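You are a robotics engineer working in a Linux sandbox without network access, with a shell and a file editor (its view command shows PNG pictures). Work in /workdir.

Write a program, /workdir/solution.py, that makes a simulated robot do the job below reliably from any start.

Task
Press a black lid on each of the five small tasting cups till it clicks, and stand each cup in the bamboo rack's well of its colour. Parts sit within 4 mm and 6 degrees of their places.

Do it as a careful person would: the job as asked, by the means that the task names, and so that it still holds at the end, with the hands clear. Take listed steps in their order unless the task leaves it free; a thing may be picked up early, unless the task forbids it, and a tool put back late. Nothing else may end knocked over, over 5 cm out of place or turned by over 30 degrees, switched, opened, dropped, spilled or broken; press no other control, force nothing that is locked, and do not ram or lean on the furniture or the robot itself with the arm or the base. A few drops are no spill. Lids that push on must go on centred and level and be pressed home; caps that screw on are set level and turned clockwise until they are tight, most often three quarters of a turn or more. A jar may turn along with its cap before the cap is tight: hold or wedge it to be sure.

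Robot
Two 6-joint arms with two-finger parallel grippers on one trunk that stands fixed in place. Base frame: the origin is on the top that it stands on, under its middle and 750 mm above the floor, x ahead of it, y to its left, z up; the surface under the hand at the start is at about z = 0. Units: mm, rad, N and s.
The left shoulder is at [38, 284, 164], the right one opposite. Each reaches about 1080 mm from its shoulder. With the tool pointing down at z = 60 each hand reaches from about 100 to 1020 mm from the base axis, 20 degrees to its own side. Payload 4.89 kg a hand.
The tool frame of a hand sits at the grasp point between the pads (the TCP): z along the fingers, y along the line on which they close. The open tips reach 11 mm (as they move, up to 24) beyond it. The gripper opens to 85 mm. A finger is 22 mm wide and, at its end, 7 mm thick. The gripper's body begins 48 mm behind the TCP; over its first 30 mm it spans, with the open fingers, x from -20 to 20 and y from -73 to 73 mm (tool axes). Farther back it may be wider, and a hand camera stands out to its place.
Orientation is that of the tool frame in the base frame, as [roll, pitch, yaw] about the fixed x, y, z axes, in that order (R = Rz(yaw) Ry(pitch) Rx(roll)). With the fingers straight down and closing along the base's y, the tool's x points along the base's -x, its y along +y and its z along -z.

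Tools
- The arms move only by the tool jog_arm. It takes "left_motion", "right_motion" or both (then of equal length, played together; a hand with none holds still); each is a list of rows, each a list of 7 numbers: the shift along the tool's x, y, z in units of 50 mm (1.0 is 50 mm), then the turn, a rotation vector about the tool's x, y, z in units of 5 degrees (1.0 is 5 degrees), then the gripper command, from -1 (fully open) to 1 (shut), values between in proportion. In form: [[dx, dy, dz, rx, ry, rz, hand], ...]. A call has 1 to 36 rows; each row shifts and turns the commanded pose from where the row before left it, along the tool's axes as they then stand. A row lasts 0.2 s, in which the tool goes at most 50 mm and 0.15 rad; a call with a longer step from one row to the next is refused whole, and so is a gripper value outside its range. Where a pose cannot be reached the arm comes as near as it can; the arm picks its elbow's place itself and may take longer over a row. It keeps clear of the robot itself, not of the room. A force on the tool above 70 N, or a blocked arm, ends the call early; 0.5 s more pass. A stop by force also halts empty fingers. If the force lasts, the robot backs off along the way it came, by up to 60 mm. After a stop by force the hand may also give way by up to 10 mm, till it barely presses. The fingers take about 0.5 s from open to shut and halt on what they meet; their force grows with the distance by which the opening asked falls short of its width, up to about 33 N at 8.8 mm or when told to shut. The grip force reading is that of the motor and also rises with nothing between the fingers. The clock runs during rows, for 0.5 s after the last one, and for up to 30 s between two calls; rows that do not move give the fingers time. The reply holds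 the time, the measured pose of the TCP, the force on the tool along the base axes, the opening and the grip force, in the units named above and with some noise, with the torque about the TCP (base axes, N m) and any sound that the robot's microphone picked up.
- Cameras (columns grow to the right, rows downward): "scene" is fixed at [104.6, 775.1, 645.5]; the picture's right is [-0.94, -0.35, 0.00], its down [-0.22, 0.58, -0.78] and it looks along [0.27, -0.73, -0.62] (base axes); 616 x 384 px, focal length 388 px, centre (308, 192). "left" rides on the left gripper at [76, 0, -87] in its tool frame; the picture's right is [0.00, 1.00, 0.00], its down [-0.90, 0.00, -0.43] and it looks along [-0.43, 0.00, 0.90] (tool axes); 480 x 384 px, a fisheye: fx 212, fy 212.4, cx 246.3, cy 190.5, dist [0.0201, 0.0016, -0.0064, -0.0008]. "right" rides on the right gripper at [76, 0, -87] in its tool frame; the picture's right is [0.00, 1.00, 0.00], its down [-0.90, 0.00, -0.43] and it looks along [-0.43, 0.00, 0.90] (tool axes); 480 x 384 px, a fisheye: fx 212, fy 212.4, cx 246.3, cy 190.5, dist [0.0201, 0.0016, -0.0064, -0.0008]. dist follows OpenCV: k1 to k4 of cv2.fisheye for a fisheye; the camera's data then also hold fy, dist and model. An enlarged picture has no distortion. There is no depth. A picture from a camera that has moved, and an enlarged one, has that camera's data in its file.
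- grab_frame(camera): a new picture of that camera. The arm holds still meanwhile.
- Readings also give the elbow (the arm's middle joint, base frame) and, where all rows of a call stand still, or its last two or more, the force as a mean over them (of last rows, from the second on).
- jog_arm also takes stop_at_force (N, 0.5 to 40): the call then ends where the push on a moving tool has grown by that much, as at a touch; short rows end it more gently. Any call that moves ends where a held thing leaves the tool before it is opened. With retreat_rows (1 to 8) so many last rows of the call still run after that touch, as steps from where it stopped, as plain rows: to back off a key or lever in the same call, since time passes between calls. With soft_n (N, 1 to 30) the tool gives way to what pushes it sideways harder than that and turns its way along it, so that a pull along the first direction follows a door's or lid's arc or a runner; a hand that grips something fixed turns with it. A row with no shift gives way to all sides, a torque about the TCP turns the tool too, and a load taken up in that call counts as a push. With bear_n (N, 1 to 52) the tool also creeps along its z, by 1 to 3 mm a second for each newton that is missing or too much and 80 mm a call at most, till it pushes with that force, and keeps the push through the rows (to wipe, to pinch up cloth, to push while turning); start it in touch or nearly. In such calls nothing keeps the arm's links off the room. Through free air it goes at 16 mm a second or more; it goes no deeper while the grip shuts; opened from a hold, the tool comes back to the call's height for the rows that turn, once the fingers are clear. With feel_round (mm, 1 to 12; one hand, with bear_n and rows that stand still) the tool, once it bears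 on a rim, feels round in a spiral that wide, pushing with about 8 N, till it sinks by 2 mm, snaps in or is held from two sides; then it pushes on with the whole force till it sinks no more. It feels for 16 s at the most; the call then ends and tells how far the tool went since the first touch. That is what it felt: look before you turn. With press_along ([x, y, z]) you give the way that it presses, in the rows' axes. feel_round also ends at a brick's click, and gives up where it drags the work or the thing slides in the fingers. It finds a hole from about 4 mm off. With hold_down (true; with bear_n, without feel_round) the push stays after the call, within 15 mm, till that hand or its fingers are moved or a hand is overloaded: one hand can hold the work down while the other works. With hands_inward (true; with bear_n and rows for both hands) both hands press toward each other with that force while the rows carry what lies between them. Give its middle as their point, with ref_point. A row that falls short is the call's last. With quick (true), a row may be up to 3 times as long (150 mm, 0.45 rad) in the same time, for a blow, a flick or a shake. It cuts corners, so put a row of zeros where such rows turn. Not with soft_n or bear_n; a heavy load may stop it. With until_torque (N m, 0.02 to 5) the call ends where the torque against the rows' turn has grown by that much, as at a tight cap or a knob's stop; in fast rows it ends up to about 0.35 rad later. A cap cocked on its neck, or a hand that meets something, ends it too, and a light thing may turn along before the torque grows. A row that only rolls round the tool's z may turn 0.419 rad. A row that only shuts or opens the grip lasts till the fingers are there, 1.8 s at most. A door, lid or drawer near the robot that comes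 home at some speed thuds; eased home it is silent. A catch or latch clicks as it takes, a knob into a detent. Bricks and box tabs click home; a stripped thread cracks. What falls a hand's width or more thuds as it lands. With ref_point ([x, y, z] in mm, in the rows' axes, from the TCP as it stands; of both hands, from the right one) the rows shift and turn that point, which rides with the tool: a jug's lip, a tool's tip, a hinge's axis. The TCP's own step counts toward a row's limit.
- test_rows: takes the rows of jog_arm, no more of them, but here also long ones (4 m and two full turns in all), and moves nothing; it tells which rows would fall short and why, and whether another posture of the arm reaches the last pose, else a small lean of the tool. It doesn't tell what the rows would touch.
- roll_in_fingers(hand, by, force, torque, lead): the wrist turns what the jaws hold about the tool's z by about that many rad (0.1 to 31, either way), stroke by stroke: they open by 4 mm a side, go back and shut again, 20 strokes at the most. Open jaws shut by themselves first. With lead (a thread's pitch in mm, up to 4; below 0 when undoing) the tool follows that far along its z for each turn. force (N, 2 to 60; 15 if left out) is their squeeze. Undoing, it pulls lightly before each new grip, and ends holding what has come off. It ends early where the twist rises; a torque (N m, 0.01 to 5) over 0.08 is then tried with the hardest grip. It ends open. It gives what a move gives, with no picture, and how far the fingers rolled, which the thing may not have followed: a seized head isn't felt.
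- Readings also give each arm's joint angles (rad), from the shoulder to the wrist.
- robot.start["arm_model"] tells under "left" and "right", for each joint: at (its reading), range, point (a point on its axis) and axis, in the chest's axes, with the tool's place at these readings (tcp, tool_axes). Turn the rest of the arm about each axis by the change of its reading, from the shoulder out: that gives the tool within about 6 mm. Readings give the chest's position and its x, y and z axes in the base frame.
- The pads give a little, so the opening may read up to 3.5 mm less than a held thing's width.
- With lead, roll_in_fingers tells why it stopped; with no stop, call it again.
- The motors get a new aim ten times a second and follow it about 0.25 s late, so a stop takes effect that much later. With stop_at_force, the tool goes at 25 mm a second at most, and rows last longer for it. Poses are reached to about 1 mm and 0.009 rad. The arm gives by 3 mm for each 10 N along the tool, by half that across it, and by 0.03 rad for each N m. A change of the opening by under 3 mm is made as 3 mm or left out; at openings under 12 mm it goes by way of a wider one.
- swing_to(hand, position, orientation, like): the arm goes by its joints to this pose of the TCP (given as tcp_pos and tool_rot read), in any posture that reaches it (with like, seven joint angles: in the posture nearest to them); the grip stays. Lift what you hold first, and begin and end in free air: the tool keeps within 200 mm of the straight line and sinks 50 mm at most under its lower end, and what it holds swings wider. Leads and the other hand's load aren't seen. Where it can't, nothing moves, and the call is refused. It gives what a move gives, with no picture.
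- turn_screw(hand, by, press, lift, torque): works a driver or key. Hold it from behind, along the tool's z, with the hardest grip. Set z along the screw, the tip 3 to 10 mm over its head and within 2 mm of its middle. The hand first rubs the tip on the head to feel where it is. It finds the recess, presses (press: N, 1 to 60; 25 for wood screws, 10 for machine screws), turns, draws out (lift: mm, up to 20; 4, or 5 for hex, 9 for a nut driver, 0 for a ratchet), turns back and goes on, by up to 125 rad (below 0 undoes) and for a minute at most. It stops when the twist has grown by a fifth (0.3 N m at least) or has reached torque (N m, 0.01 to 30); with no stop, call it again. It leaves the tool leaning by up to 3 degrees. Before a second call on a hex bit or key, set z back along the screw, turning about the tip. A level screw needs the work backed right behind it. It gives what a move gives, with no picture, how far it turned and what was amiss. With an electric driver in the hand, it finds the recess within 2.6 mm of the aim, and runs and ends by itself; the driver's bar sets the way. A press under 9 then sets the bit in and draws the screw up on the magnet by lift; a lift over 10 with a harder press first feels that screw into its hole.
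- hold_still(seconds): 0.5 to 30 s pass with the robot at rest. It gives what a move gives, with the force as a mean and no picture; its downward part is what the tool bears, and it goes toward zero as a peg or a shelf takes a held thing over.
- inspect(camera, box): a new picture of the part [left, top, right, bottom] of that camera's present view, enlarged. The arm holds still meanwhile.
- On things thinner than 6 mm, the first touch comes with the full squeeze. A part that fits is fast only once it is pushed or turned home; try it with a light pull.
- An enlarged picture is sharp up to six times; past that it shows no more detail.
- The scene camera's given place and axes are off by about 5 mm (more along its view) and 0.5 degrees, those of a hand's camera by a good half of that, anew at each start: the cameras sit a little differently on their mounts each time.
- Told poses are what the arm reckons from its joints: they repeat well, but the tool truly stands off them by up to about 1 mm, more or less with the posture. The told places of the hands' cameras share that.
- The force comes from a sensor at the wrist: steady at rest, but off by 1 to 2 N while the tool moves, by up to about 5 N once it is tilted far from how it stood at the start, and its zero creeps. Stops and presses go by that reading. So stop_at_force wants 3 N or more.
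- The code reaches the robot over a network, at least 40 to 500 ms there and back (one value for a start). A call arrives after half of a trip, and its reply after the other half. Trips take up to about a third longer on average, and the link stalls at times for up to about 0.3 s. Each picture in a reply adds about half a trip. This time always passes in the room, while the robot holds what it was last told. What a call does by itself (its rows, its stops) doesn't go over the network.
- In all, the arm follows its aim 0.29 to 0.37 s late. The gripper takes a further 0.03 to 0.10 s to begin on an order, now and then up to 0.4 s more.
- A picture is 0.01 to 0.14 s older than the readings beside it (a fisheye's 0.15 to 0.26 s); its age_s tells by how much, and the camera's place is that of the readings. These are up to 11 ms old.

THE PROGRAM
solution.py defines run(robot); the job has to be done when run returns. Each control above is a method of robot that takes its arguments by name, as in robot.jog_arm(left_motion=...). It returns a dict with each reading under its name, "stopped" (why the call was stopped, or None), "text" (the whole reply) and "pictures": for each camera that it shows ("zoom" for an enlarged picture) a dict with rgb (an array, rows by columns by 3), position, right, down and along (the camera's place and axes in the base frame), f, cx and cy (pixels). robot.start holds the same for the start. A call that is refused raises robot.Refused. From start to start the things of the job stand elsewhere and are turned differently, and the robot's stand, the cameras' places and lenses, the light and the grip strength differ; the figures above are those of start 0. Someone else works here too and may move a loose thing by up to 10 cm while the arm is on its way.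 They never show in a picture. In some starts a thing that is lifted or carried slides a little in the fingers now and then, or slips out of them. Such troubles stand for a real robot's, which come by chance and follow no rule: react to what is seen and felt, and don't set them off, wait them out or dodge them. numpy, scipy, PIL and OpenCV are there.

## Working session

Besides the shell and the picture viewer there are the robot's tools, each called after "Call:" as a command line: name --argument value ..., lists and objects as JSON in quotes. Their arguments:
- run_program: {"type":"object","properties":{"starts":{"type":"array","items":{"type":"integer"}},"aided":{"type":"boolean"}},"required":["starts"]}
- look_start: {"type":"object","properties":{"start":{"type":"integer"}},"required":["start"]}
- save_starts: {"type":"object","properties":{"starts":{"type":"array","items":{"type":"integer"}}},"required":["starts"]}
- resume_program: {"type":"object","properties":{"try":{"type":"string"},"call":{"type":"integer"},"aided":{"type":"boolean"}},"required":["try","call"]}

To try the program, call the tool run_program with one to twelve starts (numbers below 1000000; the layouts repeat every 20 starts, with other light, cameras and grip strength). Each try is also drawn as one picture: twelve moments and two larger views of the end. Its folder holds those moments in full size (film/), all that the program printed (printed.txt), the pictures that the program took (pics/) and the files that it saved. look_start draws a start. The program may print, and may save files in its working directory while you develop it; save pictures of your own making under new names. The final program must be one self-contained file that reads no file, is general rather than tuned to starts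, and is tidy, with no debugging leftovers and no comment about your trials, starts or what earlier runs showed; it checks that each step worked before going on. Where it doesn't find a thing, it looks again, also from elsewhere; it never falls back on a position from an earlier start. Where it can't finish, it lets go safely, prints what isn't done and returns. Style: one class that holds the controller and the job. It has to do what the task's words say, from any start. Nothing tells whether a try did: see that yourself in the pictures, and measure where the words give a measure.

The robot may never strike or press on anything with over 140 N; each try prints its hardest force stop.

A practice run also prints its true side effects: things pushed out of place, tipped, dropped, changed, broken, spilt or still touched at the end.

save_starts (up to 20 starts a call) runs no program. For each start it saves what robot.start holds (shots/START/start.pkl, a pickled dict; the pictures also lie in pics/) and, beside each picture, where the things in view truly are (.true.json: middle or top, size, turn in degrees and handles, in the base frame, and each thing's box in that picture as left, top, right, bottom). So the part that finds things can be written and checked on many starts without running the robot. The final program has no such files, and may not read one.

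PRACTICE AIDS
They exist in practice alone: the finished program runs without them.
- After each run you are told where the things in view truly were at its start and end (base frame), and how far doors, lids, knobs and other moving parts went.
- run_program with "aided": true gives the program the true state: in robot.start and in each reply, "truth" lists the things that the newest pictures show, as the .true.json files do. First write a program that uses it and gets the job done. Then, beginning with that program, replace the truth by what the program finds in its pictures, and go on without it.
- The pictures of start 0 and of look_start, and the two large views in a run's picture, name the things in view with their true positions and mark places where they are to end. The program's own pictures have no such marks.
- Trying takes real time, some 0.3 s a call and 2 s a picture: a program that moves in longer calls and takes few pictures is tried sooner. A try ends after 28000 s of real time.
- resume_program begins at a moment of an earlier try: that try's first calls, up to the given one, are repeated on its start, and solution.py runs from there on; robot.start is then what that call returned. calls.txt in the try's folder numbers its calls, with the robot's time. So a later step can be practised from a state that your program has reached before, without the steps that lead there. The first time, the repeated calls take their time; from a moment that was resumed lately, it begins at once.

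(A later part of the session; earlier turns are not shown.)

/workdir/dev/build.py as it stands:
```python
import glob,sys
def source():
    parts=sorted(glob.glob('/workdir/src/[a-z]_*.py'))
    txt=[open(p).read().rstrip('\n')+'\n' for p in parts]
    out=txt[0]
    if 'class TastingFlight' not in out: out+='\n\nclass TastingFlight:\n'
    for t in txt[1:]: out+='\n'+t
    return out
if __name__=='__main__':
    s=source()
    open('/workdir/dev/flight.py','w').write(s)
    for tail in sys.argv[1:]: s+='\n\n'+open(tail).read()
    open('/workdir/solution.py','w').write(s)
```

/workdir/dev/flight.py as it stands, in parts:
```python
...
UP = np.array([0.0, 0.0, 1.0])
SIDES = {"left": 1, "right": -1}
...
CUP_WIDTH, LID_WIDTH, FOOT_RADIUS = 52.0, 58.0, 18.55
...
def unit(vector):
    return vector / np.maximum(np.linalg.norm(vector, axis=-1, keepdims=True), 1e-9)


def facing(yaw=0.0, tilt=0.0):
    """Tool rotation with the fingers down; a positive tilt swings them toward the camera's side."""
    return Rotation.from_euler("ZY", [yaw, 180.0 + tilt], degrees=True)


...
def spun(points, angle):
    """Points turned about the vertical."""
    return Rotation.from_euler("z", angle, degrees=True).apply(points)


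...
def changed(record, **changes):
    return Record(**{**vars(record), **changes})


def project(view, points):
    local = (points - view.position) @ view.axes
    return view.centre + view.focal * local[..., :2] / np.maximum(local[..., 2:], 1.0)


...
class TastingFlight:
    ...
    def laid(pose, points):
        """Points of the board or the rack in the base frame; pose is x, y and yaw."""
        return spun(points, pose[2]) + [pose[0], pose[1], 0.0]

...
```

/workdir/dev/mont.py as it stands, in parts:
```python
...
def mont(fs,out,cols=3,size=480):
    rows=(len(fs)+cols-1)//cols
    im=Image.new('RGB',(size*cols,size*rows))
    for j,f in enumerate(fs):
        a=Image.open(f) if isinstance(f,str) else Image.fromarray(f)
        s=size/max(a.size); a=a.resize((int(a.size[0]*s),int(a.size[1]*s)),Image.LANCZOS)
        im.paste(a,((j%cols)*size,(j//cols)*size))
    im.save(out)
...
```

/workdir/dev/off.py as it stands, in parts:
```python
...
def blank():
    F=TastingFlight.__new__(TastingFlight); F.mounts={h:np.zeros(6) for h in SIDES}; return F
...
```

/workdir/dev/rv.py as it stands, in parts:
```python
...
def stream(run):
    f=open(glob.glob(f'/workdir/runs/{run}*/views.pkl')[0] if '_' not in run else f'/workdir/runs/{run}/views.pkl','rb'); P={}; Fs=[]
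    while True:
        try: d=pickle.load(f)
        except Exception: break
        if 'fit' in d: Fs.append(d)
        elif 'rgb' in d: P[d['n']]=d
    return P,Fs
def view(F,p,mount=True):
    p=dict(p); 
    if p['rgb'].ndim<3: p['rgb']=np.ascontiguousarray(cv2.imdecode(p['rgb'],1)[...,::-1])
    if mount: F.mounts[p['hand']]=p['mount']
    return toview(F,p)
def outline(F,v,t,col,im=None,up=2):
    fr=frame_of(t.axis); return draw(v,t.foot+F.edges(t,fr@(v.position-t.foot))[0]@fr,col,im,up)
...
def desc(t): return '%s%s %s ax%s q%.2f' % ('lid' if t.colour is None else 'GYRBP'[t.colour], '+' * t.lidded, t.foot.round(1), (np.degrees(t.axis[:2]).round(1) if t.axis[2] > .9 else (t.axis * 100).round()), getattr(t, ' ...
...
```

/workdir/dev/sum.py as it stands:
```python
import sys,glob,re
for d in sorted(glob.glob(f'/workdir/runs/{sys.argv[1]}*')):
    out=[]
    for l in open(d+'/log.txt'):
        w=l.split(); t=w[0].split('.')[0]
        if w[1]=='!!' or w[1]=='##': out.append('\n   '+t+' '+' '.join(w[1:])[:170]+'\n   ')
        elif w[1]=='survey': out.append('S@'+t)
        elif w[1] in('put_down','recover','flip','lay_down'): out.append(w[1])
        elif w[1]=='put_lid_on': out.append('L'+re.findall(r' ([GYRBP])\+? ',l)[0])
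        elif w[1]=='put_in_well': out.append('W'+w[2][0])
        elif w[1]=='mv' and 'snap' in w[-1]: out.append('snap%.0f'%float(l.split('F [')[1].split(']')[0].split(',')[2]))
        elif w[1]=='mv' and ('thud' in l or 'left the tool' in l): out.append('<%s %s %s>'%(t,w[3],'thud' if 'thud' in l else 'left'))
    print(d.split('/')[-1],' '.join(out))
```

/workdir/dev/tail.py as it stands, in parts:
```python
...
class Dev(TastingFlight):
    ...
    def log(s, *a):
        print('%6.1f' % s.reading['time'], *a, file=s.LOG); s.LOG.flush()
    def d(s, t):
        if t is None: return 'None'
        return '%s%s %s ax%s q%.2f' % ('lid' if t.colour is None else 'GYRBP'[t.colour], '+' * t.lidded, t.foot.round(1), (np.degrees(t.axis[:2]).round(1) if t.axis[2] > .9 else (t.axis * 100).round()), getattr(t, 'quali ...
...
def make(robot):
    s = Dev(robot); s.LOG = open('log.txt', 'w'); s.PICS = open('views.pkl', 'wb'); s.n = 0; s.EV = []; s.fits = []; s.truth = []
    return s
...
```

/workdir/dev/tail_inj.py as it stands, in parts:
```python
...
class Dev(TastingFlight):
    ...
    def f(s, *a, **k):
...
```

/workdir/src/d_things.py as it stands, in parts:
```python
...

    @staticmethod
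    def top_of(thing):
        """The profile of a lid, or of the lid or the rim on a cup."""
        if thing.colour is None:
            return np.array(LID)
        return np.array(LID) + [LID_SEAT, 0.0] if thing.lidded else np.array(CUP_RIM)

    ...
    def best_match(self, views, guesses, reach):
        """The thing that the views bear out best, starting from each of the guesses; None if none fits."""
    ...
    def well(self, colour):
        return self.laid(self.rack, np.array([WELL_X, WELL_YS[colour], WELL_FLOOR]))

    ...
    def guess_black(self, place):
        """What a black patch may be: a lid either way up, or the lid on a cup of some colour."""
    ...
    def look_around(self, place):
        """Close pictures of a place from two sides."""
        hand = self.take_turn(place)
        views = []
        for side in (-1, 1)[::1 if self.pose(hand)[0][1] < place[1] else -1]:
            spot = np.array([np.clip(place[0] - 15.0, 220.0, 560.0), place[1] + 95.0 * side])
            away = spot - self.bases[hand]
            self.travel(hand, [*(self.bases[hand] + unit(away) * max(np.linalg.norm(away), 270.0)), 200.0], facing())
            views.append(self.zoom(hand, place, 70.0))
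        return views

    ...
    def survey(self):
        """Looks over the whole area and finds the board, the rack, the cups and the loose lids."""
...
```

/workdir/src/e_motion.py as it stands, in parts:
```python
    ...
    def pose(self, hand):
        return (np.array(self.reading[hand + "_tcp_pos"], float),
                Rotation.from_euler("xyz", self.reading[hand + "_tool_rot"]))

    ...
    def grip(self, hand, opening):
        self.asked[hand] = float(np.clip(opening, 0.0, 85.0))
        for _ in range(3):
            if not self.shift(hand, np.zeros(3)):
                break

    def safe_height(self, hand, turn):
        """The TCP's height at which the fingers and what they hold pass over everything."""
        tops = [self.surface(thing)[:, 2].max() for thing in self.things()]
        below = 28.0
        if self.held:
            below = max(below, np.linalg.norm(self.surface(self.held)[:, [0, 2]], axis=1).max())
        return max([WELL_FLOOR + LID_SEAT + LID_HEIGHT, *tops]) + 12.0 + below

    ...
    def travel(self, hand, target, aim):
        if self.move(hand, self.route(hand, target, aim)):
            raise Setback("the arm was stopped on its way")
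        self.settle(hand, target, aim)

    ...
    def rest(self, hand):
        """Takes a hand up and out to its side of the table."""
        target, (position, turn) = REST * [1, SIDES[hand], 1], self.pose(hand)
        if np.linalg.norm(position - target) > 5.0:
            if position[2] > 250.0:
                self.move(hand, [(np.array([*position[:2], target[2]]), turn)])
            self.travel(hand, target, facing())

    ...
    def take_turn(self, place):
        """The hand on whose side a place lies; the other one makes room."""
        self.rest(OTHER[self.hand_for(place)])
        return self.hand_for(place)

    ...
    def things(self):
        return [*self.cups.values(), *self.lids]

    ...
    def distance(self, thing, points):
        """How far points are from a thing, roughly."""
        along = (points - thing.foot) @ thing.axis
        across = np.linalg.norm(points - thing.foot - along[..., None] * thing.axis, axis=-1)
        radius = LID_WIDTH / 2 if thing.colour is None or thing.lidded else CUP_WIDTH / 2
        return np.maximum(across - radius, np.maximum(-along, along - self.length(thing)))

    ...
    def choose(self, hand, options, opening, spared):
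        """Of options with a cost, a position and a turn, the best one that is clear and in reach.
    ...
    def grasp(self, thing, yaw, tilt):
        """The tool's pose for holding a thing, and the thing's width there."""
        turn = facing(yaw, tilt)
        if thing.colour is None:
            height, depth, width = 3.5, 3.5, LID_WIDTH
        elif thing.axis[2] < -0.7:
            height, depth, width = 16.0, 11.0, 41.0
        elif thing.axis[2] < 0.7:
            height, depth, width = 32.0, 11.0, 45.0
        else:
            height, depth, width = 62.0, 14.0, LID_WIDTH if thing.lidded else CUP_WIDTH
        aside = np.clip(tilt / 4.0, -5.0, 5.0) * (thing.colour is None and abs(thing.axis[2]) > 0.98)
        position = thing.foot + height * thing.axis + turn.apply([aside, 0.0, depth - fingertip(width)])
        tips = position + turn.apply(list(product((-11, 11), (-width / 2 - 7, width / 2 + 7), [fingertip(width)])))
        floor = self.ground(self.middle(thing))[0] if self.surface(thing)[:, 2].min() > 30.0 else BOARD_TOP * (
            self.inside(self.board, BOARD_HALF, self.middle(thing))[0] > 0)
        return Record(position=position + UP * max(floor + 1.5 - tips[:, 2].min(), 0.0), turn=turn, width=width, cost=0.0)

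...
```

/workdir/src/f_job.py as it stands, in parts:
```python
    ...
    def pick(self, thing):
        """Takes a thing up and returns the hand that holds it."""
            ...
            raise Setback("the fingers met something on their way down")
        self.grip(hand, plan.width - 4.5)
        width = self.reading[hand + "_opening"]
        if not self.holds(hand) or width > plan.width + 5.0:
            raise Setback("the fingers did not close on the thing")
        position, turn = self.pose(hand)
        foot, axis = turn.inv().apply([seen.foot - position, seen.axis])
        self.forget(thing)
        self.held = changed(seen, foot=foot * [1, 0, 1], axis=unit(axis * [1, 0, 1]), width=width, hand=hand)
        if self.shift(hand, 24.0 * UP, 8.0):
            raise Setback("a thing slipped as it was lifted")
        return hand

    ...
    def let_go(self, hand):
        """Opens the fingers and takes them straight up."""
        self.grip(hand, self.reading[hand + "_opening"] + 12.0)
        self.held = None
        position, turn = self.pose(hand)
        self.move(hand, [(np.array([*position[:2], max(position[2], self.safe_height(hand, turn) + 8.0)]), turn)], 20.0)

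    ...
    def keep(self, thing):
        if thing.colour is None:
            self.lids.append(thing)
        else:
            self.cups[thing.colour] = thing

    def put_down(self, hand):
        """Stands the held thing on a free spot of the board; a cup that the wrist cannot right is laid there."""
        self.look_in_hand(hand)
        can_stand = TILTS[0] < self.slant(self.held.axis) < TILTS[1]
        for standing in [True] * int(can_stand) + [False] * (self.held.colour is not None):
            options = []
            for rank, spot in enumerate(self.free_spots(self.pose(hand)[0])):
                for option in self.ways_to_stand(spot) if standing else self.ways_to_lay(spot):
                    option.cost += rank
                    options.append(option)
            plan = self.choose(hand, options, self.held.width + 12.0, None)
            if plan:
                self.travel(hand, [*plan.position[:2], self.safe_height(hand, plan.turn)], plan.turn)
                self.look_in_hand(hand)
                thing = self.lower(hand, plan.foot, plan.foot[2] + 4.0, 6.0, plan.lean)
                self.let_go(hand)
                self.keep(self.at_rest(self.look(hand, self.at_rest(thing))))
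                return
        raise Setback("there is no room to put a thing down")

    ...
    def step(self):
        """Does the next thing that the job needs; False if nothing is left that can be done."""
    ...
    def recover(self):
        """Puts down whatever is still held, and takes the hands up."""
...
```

```bash
cd /workdir; python3 dev/sum.py 018 | grep -v '^ *$'
```

```text
018_start13 S@7 
   161 ## found 5 5 0 []
    put_down <204 shift left> put_down 
   214 ## drop P [- [257.0, -27.4, 152.7] thud 47.3
   214 !! lower the arm was stopped over the place pic 50 []
    recover 
   214 !! look_in_hand a thing has left the fingers pic 50 []
    S@225 
   331 ## found 5 5 0 []
    LR snap17 LY 
   403 ## drop lid [309.5, -339.2, 51.0] None 54.0
   403 !! pick a thing slipped as it was lifted pic 93 ['lid [ 309. -339.1 12.1] ax[ 0.4 -0.1] q0.79']
    recover 
   403 !! look_in_hand a thing has left the fingers pic 93 []
    S@414 
   511 ## found 5 4 1 []
    LY snap9 LG 
   570 ## drop lid [381.4, 300.9, 57.4] None 54.0
   570 !! pick a thing slipped as it was lifted pic 134 ['lid [381.3 300.6 12.1] ax[0.1 0.3] q0.79']
    recover 
   570 !! look_in_hand a thing has left the fingers pic 134 []
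    S@581 
   669 ## found 5 3 2 []
    LG snap17 LB 
   733 ## drop lid [434.3, -256.6, 138.6] None 53.5
   733 !! put_lid_on the arm was stopped on its way pic 173 ['lid [ 440.9 -285.7 11.9] ax[0.3 0.1] q0.83']
    recover 
   733 !! look_in_hand a thing has left the fingers pic 173 []
    S@743 
   830 ## found 5 2 3 []
    LB 
   845 ## drop lid [440.1, -284.7, 57.6] None 53.5
   845 !! pick a thing slipped as it was lifted pic 201 ['lid [ 439.9 -284.7 12.1] ax[0.1 0.1] q0.84']
    recover 
   845 !! look_in_hand a thing has left the fingers pic 201 []
    S@855 
   942 ## found 5 2 3 []
    LB snap19 LP snap13 WG WR WB WY WP S@1222 
   1299 ## found 5 0 5 []
018_start15 S@7 
   158 ## found 5 5 0 []
    put_down put_down LB snap15 LG snap14 LR snap14 LP 
   356 ## drop lid [263.7, -146.1, 102.2] None 54.0
   356 !! lower the arm was stopped over the place pic 90 []
    recover 
   356 !! look_in_hand a thing has left the fingers pic 90 []
    S@365 
   420 ## found 5 1 4 []
    snap16 LY 
   453 ## drop lid [514.4, 303.2, 58.2] None 54.0
   453 !! pick a thing slipped as it was lifted pic 119 ['lid [514.6 303.5 11.9] ax[ 0.1 -0.1] q0.82']
    recover 
   453 !! look_in_hand a thing has left the fingers pic 119 []
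    S@463 
   518 ## found 5 1 4 []
    LY 
   535 ## drop lid [270.6, 24.4, 139.9] None 54.0
   535 !! lower the arm was stopped over the place pic 147 []
    recover 
   535 !! look_in_hand a thing has left the fingers pic 147 []
    S@545 
   726 ## odd sma [280 52 20] t180
   726 ## found 5 0 4 []
    recover S@729 
   906 ## odd sma [280 52 20] t180
   906 ## found 5 0 4 []
    recover S@912 
   1089 ## odd sma [280 52 20] t180
   1089 ## found 5 0 4 []
    S@1092 
   1279 ## odd sma [280 52 20] t180
   1279 ## found 5 0 4 []
    S@1282 
   1456 ## odd sma [280 52 20] t180
   1456 ## found 5 0 4 []
    S@1460 
   1634 ## odd sma [280 52 20] t180
   1634 ## found 5 0 4 []
    S@1638 
   1826 ## odd sma [280 52 20] t180
   1826 ## found 5 0 4 []
    WG WP 
   1870 ## drop P+ [ [264.9, -144.1, 92.9] None 58.1
   1870 !! pick a thing slipped as it was lifted pic 548 ['P+ [ 264.7 -144.8 12.5] ax[0. 0.1] q0.75']
    recover put_down S@1890 
   2060 ## odd sma [280 52 20] t180
   2060 ## found 5 0 4 []
    WB WR 
   2111 ## drop R+ [ [467.1, -24.1, 153.4] None 53.5
   2111 !! lower the arm was stopped over the place pic 619 []
    recover 
   2111 !! look_in_hand a thing has left the fingers pic 619 []
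    S@2120 
   2298 ## odd red [449 -7 60] t77 | sma [432 21 68] t77 | sma [280 52 20] t180
   2298 ## found 5 0 4 []
    WP put_down 
   2362 !! look a thing is not where it was pic 691 ['R+ [345.8 -44.5 12. ] ax[0. 0.] q0.09', 'R+ [339.8 -35.8 12.2] ax[ 0. -0.1] q0.12']
    recover
018_start16 S@7 
   171 ## found 5 5 0 []
    put_down 
   193 ## drop P [- [347.6, 202.5, 174.7] thud 47.2
   193 !! put_down the arm was stopped on its way pic 48 ['P [231.7 144.8 36.3] ax[-0.7 0.5] q0.58']
    recover 
   193 !! look_in_hand a thing has left the fingers pic 48 []
    S@202 
   306 ## found 5 5 0 []
    LP snap18 LY 
   380 ## drop lid [324.6, -289.3, 139.6] thud 53.2
   380 !! put_lid_on the arm was stopped on its way pic 91 ['lid [ 341.4 -362.6 11.5] ax[ 0.3 -0.1] q0.81']
    recover 
   380 !! look_in_hand a thing has left the fingers pic 91 []
    S@390 
   491 ## found 5 4 1 []
    LY 
   510 ## drop lid [332.6, -314.0, 139.4] None 53.6
   510 !! put_lid_on the arm was stopped on its way pic 123 ['lid [ 333.8 -321.7 10.9] ax[ 0.2 -0.1] q0.74']
    recover 
   510 !! look_in_hand a thing has left the fingers pic 123 []
    S@520 
   619 ## found 5 4 1 []
    LY 
   637 ## drop lid [315.8, -275.6, 139.5] thud 53.2
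   637 !! put_lid_on the arm was stopped on its way pic 155 ['lid [ 332.3 -322.2 10.8] ax[0.3 0. ] q0.75']
    recover 
   637 !! look_in_hand a thing has left the fingers pic 155 []
    S@646 
   746 ## found 5 4 1 []
    LY 
   769 ## drop lid [263.5, -238.7, 121.6] None 54.0
   769 !! lower the arm was stopped over the place pic 189 []
    recover 
   769 !! look_in_hand a thing has left the fingers pic 189 []
    S@779 
   977 ## odd sma [ 333 -198 20] t180
   977 ## found 5 3 1 []
    recover S@984 
   1196 ## odd sma [ 333 -198 20] t180
   1196 ## found 5 3 1 []
    recover S@1201 
   1403 ## odd sma [ 333 -198 20] t180
   1403 ## found 5 3 1 []
    LB snap20 LR snap18 LG snap14 S@1549 
   1755 ## odd sma [ 333 -198 20] t180
   1755 ## found 5 0 4 []
    S@1759 
   1965 ## odd sma [ 333 -198 20] t180
   1965 ## found 5 0 4 []
    WG WR WB WP S@2119 
   2303 ## odd sma [ 333 -198 20] t180
   2303 ## found 5 0 4 []
    S@2307 
   2507 ## odd sma [ 333 -198 20] t180
   2507 ## found 5 0 4 []
018_start18 S@8 
   170 ## found 5 5 0 []
    put_down 
   197 ## drop R [ [276.1, 250.8, 111.2] thud 47.9
   197 !! lower the arm was stopped over the place pic 49 []
    recover 
   197 !! look_in_hand a thing has left the fingers pic 49 []
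    S@207 
   311 ## odd red [252 296 34] t83
   311 ## found 5 5 0 []
   335 ## drop B [ [232.9, -85.5, 104.3] None 47.6
   335 !! pick a thing slipped as it was lifted pic 83 ['B [232.1 -85.5 12. ] ax[0.1 0.2] q0.88']
    recover 
   335 !! look_in_hand a thing has left the fingers pic 83 []
    S@345 
   450 ## odd red [252 296 34] t83
   450 ## found 5 5 0 ['R [262.3 264.3 25.1] ax[-27. 95. 14.] q0.54']
    put_down <481 travel left> 
   481 !! put_down the arm was stopped on its way pic 118 ['R [258.3 263.4 52.1] ax[-28. 95. 16.] q0.53']
    recover 
   481 !! look_in_hand a thing has left the fingers pic 118 []
    S@491 
   597 ## odd red [ 321 -160 34] t83
   597 ## found 5 5 0 []
    put_down <635 shift left> put_down 
   648 ## drop R [- [344.2, -152.9, 104.2] thud 40.5
   648 !! lower the arm was stopped over the place pic 161 []
    recover 
   648 !! look_in_hand a thing has left the fingers pic 161 []
    S@659 
   766 ## odd red [ 334 -220 34] t83
   766 ## found 5 5 0 ['R [ 311.9 -194.6 29.3] ax[ 65. -76. 5.] q0.63']
    put_down LP 
   814 !! look a thing is not where it was pic 203 ['lid [415.8 238.2 11.8] ax[0.2 0. ] q0.03', 'lid [418. 260.3 11.8] ax[0.2 0. ] q0.02']
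    recover S@822 
   928 ## found 5 5 0 []
    LP 
   950 ## drop lid [332.5, 208.7, 140.0] thud 53.0
   950 !! put_lid_on the arm was stopped on its way pic 239 ['lid [307.5 241.5 11.8] ax[ 0. -0.1] q0.81']
    recover 
   950 !! look_in_hand a thing has left the fingers pic 239 []
    S@960 
   1061 ## found 5 5 0 []
    LP 
   1080 ## drop lid [323.6, 218.7, 51.8] None 54.1
   1080 !! pick a thing slipped as it was lifted pic 273 ['lid [323.7 219.2 11.7] ax[-0.2 0.1] q0.75']
    recover 
   1080 !! look_in_hand a thing has left the fingers pic 273 []
    S@1092 
   1193 ## found 5 5 0 []
    LP snap16 LY <1257 travel thud> 
   1257 !! put_lid_on the arm was stopped on its way pic 316 ['lid [ 355.4 -312.2 11.7] ax[0.2 0. ] q0.82']
    recover 
   1257 !! look_in_hand a thing has left the fingers pic 316 []
    S@1267 
   1370 ## found 5 4 1 []
    LY snap15 LR <1432 travel thud> 
   1432 !! put_lid_on the arm was stopped on its way pic 357 ['lid [ 470.6 -352.2 11.5] ax[ 0.2 -0. ] q0.76']
    recover 
   1432 !! look_in_hand a thing has left the fingers pic 357 []
    S@1441 
   1536 ## found 5 3 2 []
    LR snap20 LG snap15 LB snap18 WG WY WP WB WR S@1839 
   1898 ## found 5 0 5 []
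```

```bash
cd /workdir/dev; cat > t18.py <<'E'
from rv import *
ims=[]
for run,c in (('018_start15',[280,52,20]),('018_start16',[333,-198,20])):
    P,Fs=stream(run); F=blank(); k=0
    for n,p in P.items():
        t=[u for u in p['truth'] if 'sip lid' in u['name'] and u['tilt']>170]
        if not t or abs(p['tool'][p['hand']+'_tcp_pos'][2]-200)>5: continue
        v=view(F,p); u=project(v,np.array(c,float))
        if np.linalg.norm(u-240)<50 and k<3:
            k+=1; fs=[f for f in Fs if n in f['fit']]
            print(run,n,[desc(Record(**f['out'])) for f in fs if f['out']['axis'][2]<0][:6])
            g=Record(colour=None,lidded=False,foot=np.array([c[0],c[1],27.]),axis=-UP)
            im=cv2.resize(v.rgb,None,fx=3,fy=3,interpolation=cv2.INTER_CUBIC); im=(255*(im/255.)**0.5).astype(np.uint8)
            x,y=(u*3).astype(int)
            ims.append(np.ascontiguousarray(outline(F,v,g,(0,255,0),im,3)[y-330:y+330,x-330:x+330]))
mont(ims,'/workdir/pics/a.png',3,520)
E
python3 t18.py
```

```text
018_start15 171 ['lid [281.6  51.   32.5] ax[-10.   3. -99.] q0.25', 'lid [280.1  52.2  33.5] ax[  -3.   -5. -100.] q0.28', 'lid [278.4  52.3  33.2] ax[   5.   -5. -100.] q0.29', 'lid [279.2  51.7  33.6] ax[   3.   -3. -100.] q0.32']
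018_start15 229 ['lid [282.1  47.5  15.8] ax[ 17. -17. -97.] q0.23', 'lid [282.2  48.6  17.2] ax[  8. -18. -98.] q0.24', 'lid [281.6  48.4  17.2] ax[  7. -16. -99.] q0.27', 'lid [281.2  48.6  16.3] ax[  8. -16. -98.] q0.26']
018_start15 282 ['lid [278.3  52.   33. ] ax[   4.   -0. -100.] q0.30', 'lid [278.4  52.4  33.3] ax[   3.   -3. -100.] q0.33', 'lid [278.4  52.6  33.7] ax[   3.   -4. -100.] q0.33', 'lid [277.7  53.   35.6] ax[   1.   -1. -100.] q0.37']
018_start16 220 ['lid [ 333.7 -198.6   25.3] ax[  -1.   -0. -100.] q0.28', 'lid [ 333.6 -198.6   25.3] ax[  -0.    0. -100.] q0.28', 'lid [ 333.6 -198.7   25.3] ax[  -0.    0. -100.] q0.27', 'lid [ 333.9 -198.6   25.3] ax[  -0.    1. -100.] q0.33']
018_start16 221 ['lid [ 333.7 -198.6   25.3] ax[  -1.   -0. -100.] q0.28', 'lid [ 333.6 -198.6   25.3] ax[  -0.    0. -100.] q0.28', 'lid [ 333.6 -198.7   25.3] ax[  -0.    0. -100.] q0.27', 'lid [ 333.3 -198.4   25.9] ax[   0.    1. -100.] q0.23']
018_start16 274 ['lid [ 333.6 -198.6   25.5] ax[  -0.    1. -100.] q0.31', 'lid [ 333.6 -198.5   25.6] ax[  -0.   -0. -100.] q0.33', 'lid [ 333.6 -198.7   25.6] ax[  -0.    1. -100.] q0.30', 'lid [ 333.8 -198.5   25.4] ax[  -0.    0. -100.] q0.37']
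```

View /workdir/pics/a.png

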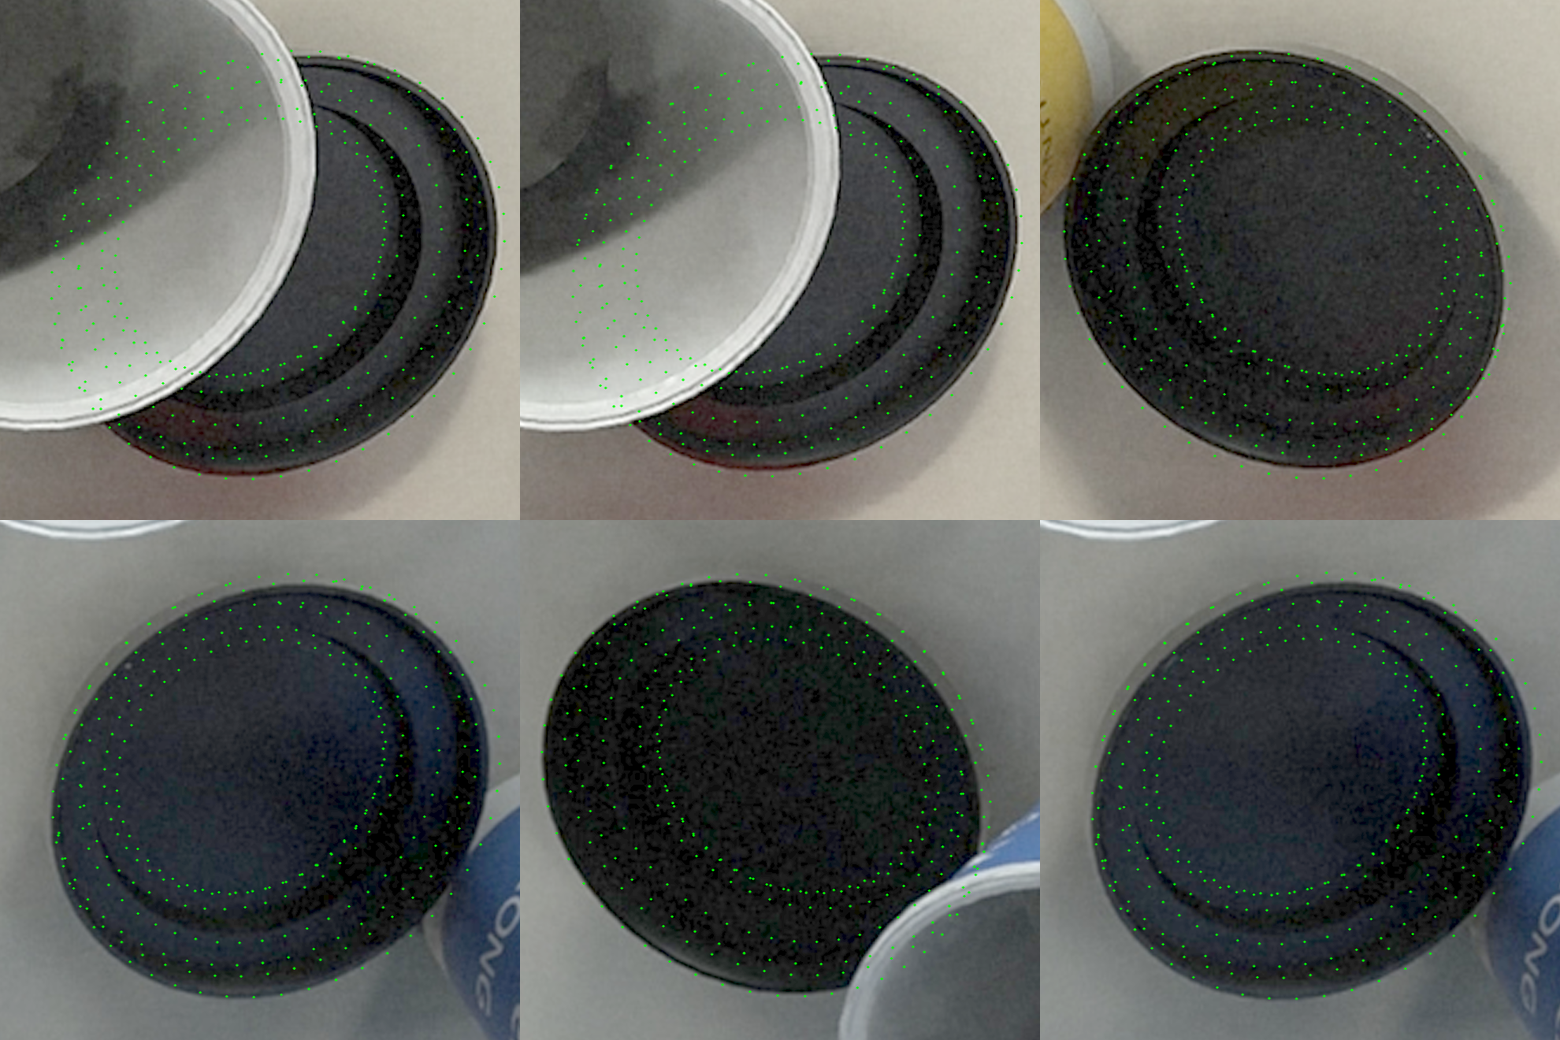

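```bash
cd /workdir; awk -v a=2325 -v b=2365 '$1>=a && $1<=b' runs/018_start15/log.txt | cut -c1-200; echo; awk -v a=449 -v b=482 '$1>=a && $1<=b' runs/018_start18/log.txt | cut -c1-200; echo;  awk -v a=597 -v b=650 '$1>=a && $1<=b' runs/018_start18/log.txt | cut -c1-200; awk -v a=1245 -v b=1258 '$1>=a && $1<=b' runs/018_start18/log.txt | cut -c1-200;
```

```text
2330.6      mv r shift [468.1, -178.1, 86.6] F [-0.4, -0.9, 1.3] op 57.6 ask 53.5 18.3 stopped in row 15 (right hand): the force on the tool change 
2330.6    look_in_hand p681 P+ [ 468.2 -177.4   19. ] ax[0.5 0.3] q0.71 err[0.5 0.8 1. ] t0 [71] P+ [ 0.7  0.4 67.6] ax[  -0.    1. -100.] q0.71
2334.0    look p682 P+ [ 467.8 -177.5   18.1] ax[ 0.5 -0.1] q0.70 err[0.1 0.5 0.1] t0 [70] 
2334.0 pick R+ [465.  -34.3  56.2] ax[-50.  85.  17.] q0.45
2334.0    choose right (array([446.2,  -2.2,  71.7]), array([-60., -30.]), 'room 25.1')
2336.6    look p683 R+ [464.7 -32.7  55.4] ax[-51.  84.  19.] q0.62 err[-0.5  1.2  1.4] t77 [62 62] 
2338.3    look p684 R+ [464.1 -32.   52.5] ax[-50.  84.  23.] q0.74 err[-0.9  1.8 -0.3] t77 [76 74] 
2340.0    look p685 R+ [464.4 -32.   52.6] ax[-50.  84.  22.] q0.78 err[-0.6  1.7 -0.2] t77 [76 78] 
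2344.8      mv r pick [445.8, -0.5, 70.6] F [0.7, -2.4, 0.8] op 58.8 ask 59.0 0.1  
2348.4 put_down right
2348.4    look_in_hand p686 R+ [464.8 -33.2  77.7] ax[-48.  86.  18.] q0.85 err[ 1.5  0.3 -1.4] t79 [85] R+ [-23.5  -0.4  33.2] ax[ 76.   3. -65.] q0.85
2348.4    choose right (array([348.3, -57.7,  51.5]), array([-90.,  49.]), 'room 17.4')
2352.6    look_in_hand p687 R+ [345.7 -46.7 113.3] ax[ 3.1 -0. ] q0.78 err[-0.6  1.2 -1.7] t2 [78] R+ [-23.2  -2.5  33.4] ax[ 76.   6. -65.] q0.78
2352.6 lower right [347.9 -47.8  12. ] 16.0 6.0 0.0
2354.9    look_in_hand p688 R+ [346.5 -49.2  20.9] ax[3.6 0.9] q0.64 err[-1.5  0.3 -1.2] t2 [64] R+ [-24.3  -3.8  32.4] ax[ 77.   7. -64.] q0.64
2358.6      mv r shift [351.3, -57.6, 49.6] F [0.0, 1.3, 0.7] op 42.5 ask 40.5 4.5 stopped in row 8 (right hand): the force on the tool changed 
2358.6    look_in_hand p689 R+ [350.1 -46.8  10.4] ax[ 1.8 -0.5] q0.73 err[ 0.1  0.9 -2.6] t1 [73] R+ [-23.3  -0.9  33.3] ax[ 76.   2. -65.] q0.73
2362.4 !! look a thing is not where it was pic 691 ['R+ [345.8 -44.5  12. ] ax[0. 0.] q0.09', 'R+ [339.8 -35.8  12.2] ax[ 0.  -0.1] q0.12']
2362.4 recover

 450.9    examine p115 B [231.3 -86.8  12. ] ax[0. 0.] q0.81 err[0.3 0.2 0. ] t0 [24 26 29 24 20 20 21 20] 
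 450.9 ## odd red [252 296  34] t83
 450.9 ## found 5 5 0 ['R [262.3 264.3  25.1] ax[-27.  95.  14.] q0.54']
 450.9 pick R [262.3 264.3  25.1] ax[-27.  95.  14.] q0.54
 456.7    choose left (array([254.1, 292.4,  40.7]), array([-74.,  12.]), 'room 12.3')
 460.5    look p116 R [259.  264.1  27.3] ax[-25.  96.  15.] q0.76 err[-0.9 -1.2 -1.9] t83 [75 76] 
 462.7    look p117 R [259.3 264.4  29. ] ax[-25.  96.  15.] q0.84 err[-0.7 -1.  -0.3] t83 [81 84] 
 470.6      mv l pick [251.2, 292.8, 45.6] F [0.2, -0.2, -0.2] op 58.8 ask 59.0 0.1  
 474.2 put_down left
 474.2    look_in_hand p118 R [258.3 263.4  52.1] ax[-28.  95.  16.] q0.53 err[ 0.3 -1.4  0.3] t84 [53] R [-32.7  -0.8  10.6] ax[100.   0.   4.] q0.53
 474.2    choose left (array([345. , -67.8,  46.2]), array([90., 10.]), 'room 19.2')
 481.1      mv l travel [343.7, -68.3, 151.4] F [-0.2, 0.4, -0.4] op 40.1 ask 40.5 0.1 stopped in row 27 (left hand): the held thing left the tool; 
 481.1 !! put_down the arm was stopped on its way pic 118 ['R [258.3 263.4  52.1] ax[-28.  95.  16.] q0.53']
 481.1 recover
 481.1 !! look_in_hand a thing has left the fingers pic 118 []

 597.6    examine p150 R [ 333.5 -128.6   30.4] ax[-33. -93.  12.] q0.67 err[1.8 1.5 0.3] t83 [15 18 19 18 19 22 24 20] 
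 597.6 ## odd red [ 321 -160   34] t83
 597.6 ## found 5 5 0 []
 597.6 pick B [231.3 -86.6  12. ] ax[0. 0.] q0.77
 597.6    choose right (array([231.3, -86.6,  81.1]), array([-30.,  -0.]), 'room 39.9')
 602.1    look p151 B [231.2 -86.6  12.1] ax[0.3 0.2] q0.92 err[0.3 0.4 0.1] t0 [92] 
 604.3    look p152 B [231.6 -86.6  11.9] ax[0.1 0.2] q0.93 err[ 0.7  0.5 -0.1] t0 [93] 
 607.0      mv r pick [231.8, -85.8, 81.3] F [0.2, -0.8, 0.3] op 66.3 ask 66.0 0.0  
 610.6 put_down right
 610.6    look_in_hand p153 B [231.9 -86.2  35.7] ax[0.3 0.5] q0.82 err[ 1.1  0.1 -0.3] t0 [82] B [-0.3  0.1 69.5] ax[  -0.    1. -100.] q0.82
 610.6    choose right (array([256.4, -73.4,  81.5]), array([-15.,  -0.]), 'room 28.5')
 613.7    look_in_hand p154 B [257.4 -74.1 105.1] ax[0.1 0.7] q0.71 err[0.4 0.4 0.1] t1 [71] B [-0.6 -0.1 69.4] ax[   0.    1. -100.] q0.71
 613.7 lower right [256.8 -73.5  12. ] 16.0 6.0 0.0
 616.2    look_in_hand p155 B [256.8 -73.3  21.1] ax[0.4 0.6] q0.85 err[1.  0.1 0.1] t0 [85] B [-0.3 -0.2 69.5] ax[  -0.    1. -100.] q0.85
 618.9      mv r shift [256.3, -73.1, 80.6] F [0.0, -0.8, -0.2] op 47.9 ask 47.5 1.8 stopped in row 8 (right hand): the force on the tool changed 
 618.9    look_in_hand p156 B [256.8 -73.3  11.4] ax[0.5 0.4] q0.91 err[ 1.1 -0.1 -0.6] t0 [91] B [-0.7 -0.1 69.2] ax[  -0.    1. -100.] q0.91
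 622.7    look p157 B [255.7 -72.9  11.9] ax[ 0.1 -0.1] q0.94 err[-0.3  0.1 -0.1] t0 [94] 
 622.7 pick R [ 333.5 -128.6   30.4] ax[-33. -93.  12.] q0.67
 622.7    choose right (array([ 321.6, -161.9,   45.1]), array([ 70., -18.]), 'room 9.2')
 627.0    look p158 R [ 332.  -128.5   29.2] ax[-33. -94.  13.] q0.72 err[ 0.5  1.5 -0.7] t83 [74 72] 
 629.2    look p159 R [ 332.5 -128.4   29.4] ax[-33. -93.  13.] q0.77 err[ 0.9  1.8 -0.4] t83 [79 77] 
 632.8      mv r pick [320.5, -161.8, 45.0] F [-0.2, -1.5, 1.2] op 59.8 ask 59.0 0.1  
 635.3      mv r shift [320.3, -161.7, 44.8] F [0.0, -1.2, 0.9] op 42.2 ask 40.5 4.4 stopped in row 3 (right hand): the held thing left the tool; 
 638.8 put_down right
 638.8    look_in_hand p160 R [ 332.1 -128.5   53.1] ax[-33. -94.  12.] q0.70 err[ 0.5  1.6 -1. ] t84 [70] R [-29.    0.4  25.5] ax[ 91.  -1. -42.] q0.70
 638.8    choose right (array([ 344.1, -151.9,   49. ]), array([-45.,  65.]), 'room 12.8')
 645.2    look_in_hand p161 R [ 336.4 -143.   113.8] ax[-0.2 -0.3] q0.68 err[-0.7  0.8 -1.2] t1 [68] R [-28.3   1.1  26. ] ax[ 91.  -1. -42.] q0.68
 645.2 lower right [ 336.6 -143.8   12. ] 16.0 6.0 0.0
 648.5 ## drop R [- [344.2, -152.9, 104.2] thud 40.5
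 648.5 !! lower the arm was stopped over the place pic 161 []
 648.5 recover
 648.5 !! look_in_hand a thing has left the fingers pic 161 []
1246.1    look p315 lid [ 355.3 -312.5   11.8] ax[0.3 0.2] q0.84 err[ 0.3  0.5 -0.7] t0 [84] 
1248.7    look p316 lid [ 355.4 -312.2   11.7] ax[0.2 0. ] q0.82 err[ 0.4  0.8 -0.8] t0 [82] 
1251.2      mv r pick [355.4, -312.2, 33.5] F [-0.7, -0.8, -0.4] op 72.4 ask 72.0 0.1  
1254.9    choose right (array([ 249.8, -207.5,   93.8]), array([-45.,  -0.]), 'room 38.1')
1257.7      mv r travel [312.7, -270.1, 138.6] F [0.1, -0.9, -0.9] op 52.4 ask 53.5 0.0 stopped in row 10 (right hand): the held thing left the tool thud
1257.7 !! put_lid_on the arm was stopped on its way pic 316 ['lid [ 355.4 -312.2   11.7] ax[0.2 0. ] q0.82']
1257.7 recover
1257.7 !! look_in_hand a thing has left the fingers pic 316 []
```

```bash
cd /workdir; python3 - <<'E'
p='src/f_job.py'; s=open(p).read()
s=s.replace('''        """Opens the fingers and takes them straight up."""
        self.grip(hand, self.reading[hand + "_opening"] + 12.0)
''','''        """Opens the fingers wider than the held thing and takes them straight up."""
        self.grip(hand, self.width(self.held) + 11.0)
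''')
s=s.replace("self.choose(hand, options, self.held.width + 12.0, None)","self.choose(hand, options, self.width(self.held) + 11.0, None)")
s=s.replace("axis=unit(axis * [1, 0, 1]), width=width, hand=hand)","axis=unit(axis * [1, 0, 1]), hand=hand)")
open(p,'w').write(s)
p='src/e_motion.py'; s=open(p).read()
s=s.replace('''    @staticmethod
    def middle(thing):''','''    @staticmethod
    def width(thing):
        return LID_WIDTH if thing.colour is None or thing.lidded else CUP_WIDTH

    @staticmethod
    def middle(thing):''')
s=s.replace('''        radius = LID_WIDTH / 2 if thing.colour is None or thing.lidded else CUP_WIDTH / 2
        return np.maximum(across - radius,''','''        return np.maximum(across - self.width(thing) / 2,''')
s=s.replace("62.0, 14.0, LID_WIDTH if thing.lidded else CUP_WIDTH","62.0, 14.0, self.width(thing)")
open(p,'w').write(s)
p='src/d_things.py'; s=open(p).read()
s=s.replace('''        """Close pictures of a place from two sides."""
        hand = self.take_turn(place)
        views = []
        for side in (-1, 1)[::1 if self.pose(hand)[0][1] < place[1] else -1]:
            spot = np.array([np.clip(place[0] - 15.0, 220.0, 560.0), place[1] + 95.0 * side])
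''','''        """Close pictures of a place from two sides; the hand stays over the board, clear of what stands round it."""
        hand = self.take_turn(place)
        x, y = np.clip(place[:2] - [15.0, 0.0], [220.0, self.board[1] - 330.0], self.board[:2] + [170.0, 330.0])
        views = []
        for side in (-1, 1)[::1 if self.pose(hand)[0][1] < y else -1]:
            spot = np.array([x, y + 95.0 * side])
''')
open(p,'w').write(s)
E
cat > dev/drops.py <<'E'

def run(robot):
    s = make(robot); rng = np.random.default_rng(int(robot.start['pictures']['left']['rgb'].sum()))
    def fresh():
        for h in SIDES: s.asked[h] = 85.0; s.rest(h)
        s.survey()
    fresh()
    while sum(c.lidded for c in s.cups.values()) < 2:
        try: s.step()
        except Setback: s.recover(); fresh()
    s.all_found = lambda: False
    for i in range(17):
        try:
            lids = [l for l in s.lids if l.resting and l.axis[2] > .99 and not getattr(l, 'fake', 0)]
            cups = [c for c in s.cups.values() if c.resting and c.axis[2] > .99 and not getattr(c, 'fake', 0)]
            pool = lids if lids and i < 11 else cups
            if not pool: break
            thing = pool[rng.integers(len(pool))]
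            hand = s.pick(thing)
            kind = rng.choice(['cup', 'cup', 'cup', 'well', 'rack', 'lid'] if thing.colour is None else ['well', 'well', 'well', 'rack', 'cup'])
            off = spun([rng.uniform(6, 34), 0, 0], rng.uniform(0, 360))
            others = [c for c in cups if c is not thing]
            if kind == 'cup' and others: at = others[rng.integers(len(others))].foot + off
            elif kind == 'lid' and s.lids: at = s.lids[rng.integers(len(s.lids))].foot + off
            elif kind == 'rack': at = s.laid(s.rack, np.array([-43 + rng.uniform(-20, 8), rng.uniform(-150, 150), 0]))
            else: at = s.well(rng.integers(5)) + off * (1 if thing.colour is None else .6)
            s.travel(hand, [at[0], at[1], s.safe_height(hand, facing()) - (rng.uniform(0, 12))], facing())
            s.grip(hand, s.reading[hand + '_opening'] + 12); s.held = None; s.robot.hold_still(seconds=6)
            s.asked[hand] = 85.; s.travel(hand, [np.clip(at[0], 300, 450), at[1], 340], facing())
            r = s.robot.grab_frame(camera=hand); name = 'sip lid' if thing.colour is None else ['green', 'yellow', 'red', 'blue', 'purple'][thing.colour] + ' tasting'
            known = [s.middle(l) for l in s.lids] + [c.foot + 65.5 * c.axis for c in s.cups.values() if c.lidded]
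            T = [t for t in r['truth'] if name in t['name']]
            if not T: s.log('## lost'); continue
            t = max(T, key=lambda t: min([np.linalg.norm(np.array(t['centre']) - k) for k in known] + [999]))
            c = np.array(t['centre'], float); guess = c + rng.normal(0, 5, 3)
            views = s.look_around(guess)
            found = s.best_match(views, s.guess_black(guess) if thing.colour is None else [changed(thing, foot=c - 32 * UP)], 10.0)
            s.log('## sample', kind, name[:3], thing.lidded, [v.n for v in views], t['centre'], t['tilt'], s.d(found))
            pickle.dump(dict(sample=[v.n for v in views], truth=t, guess=guess, kind=kind, thing=vars(thing), things=[vars(x) for x in s.things()], board=s.board, rack=s.rack, labels=s.labels, whites=s.whites), s.PICS); s.PICS.flush()
            s.keep(found if found and (found.colour is None) == (thing.colour is None) else changed(thing, foot=c - UP * (7.5 if thing.colour is None else 32), resting=False, fake=1))
        except Setback as e:
            s.recover()
            if 'thing' in dir(): thing.fake = 1
    s.PICS.flush()
E
python3 dev/build.py dev/tail.py dev/drops.py; python3 -c "import solution"
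```

```text
(no output)
```

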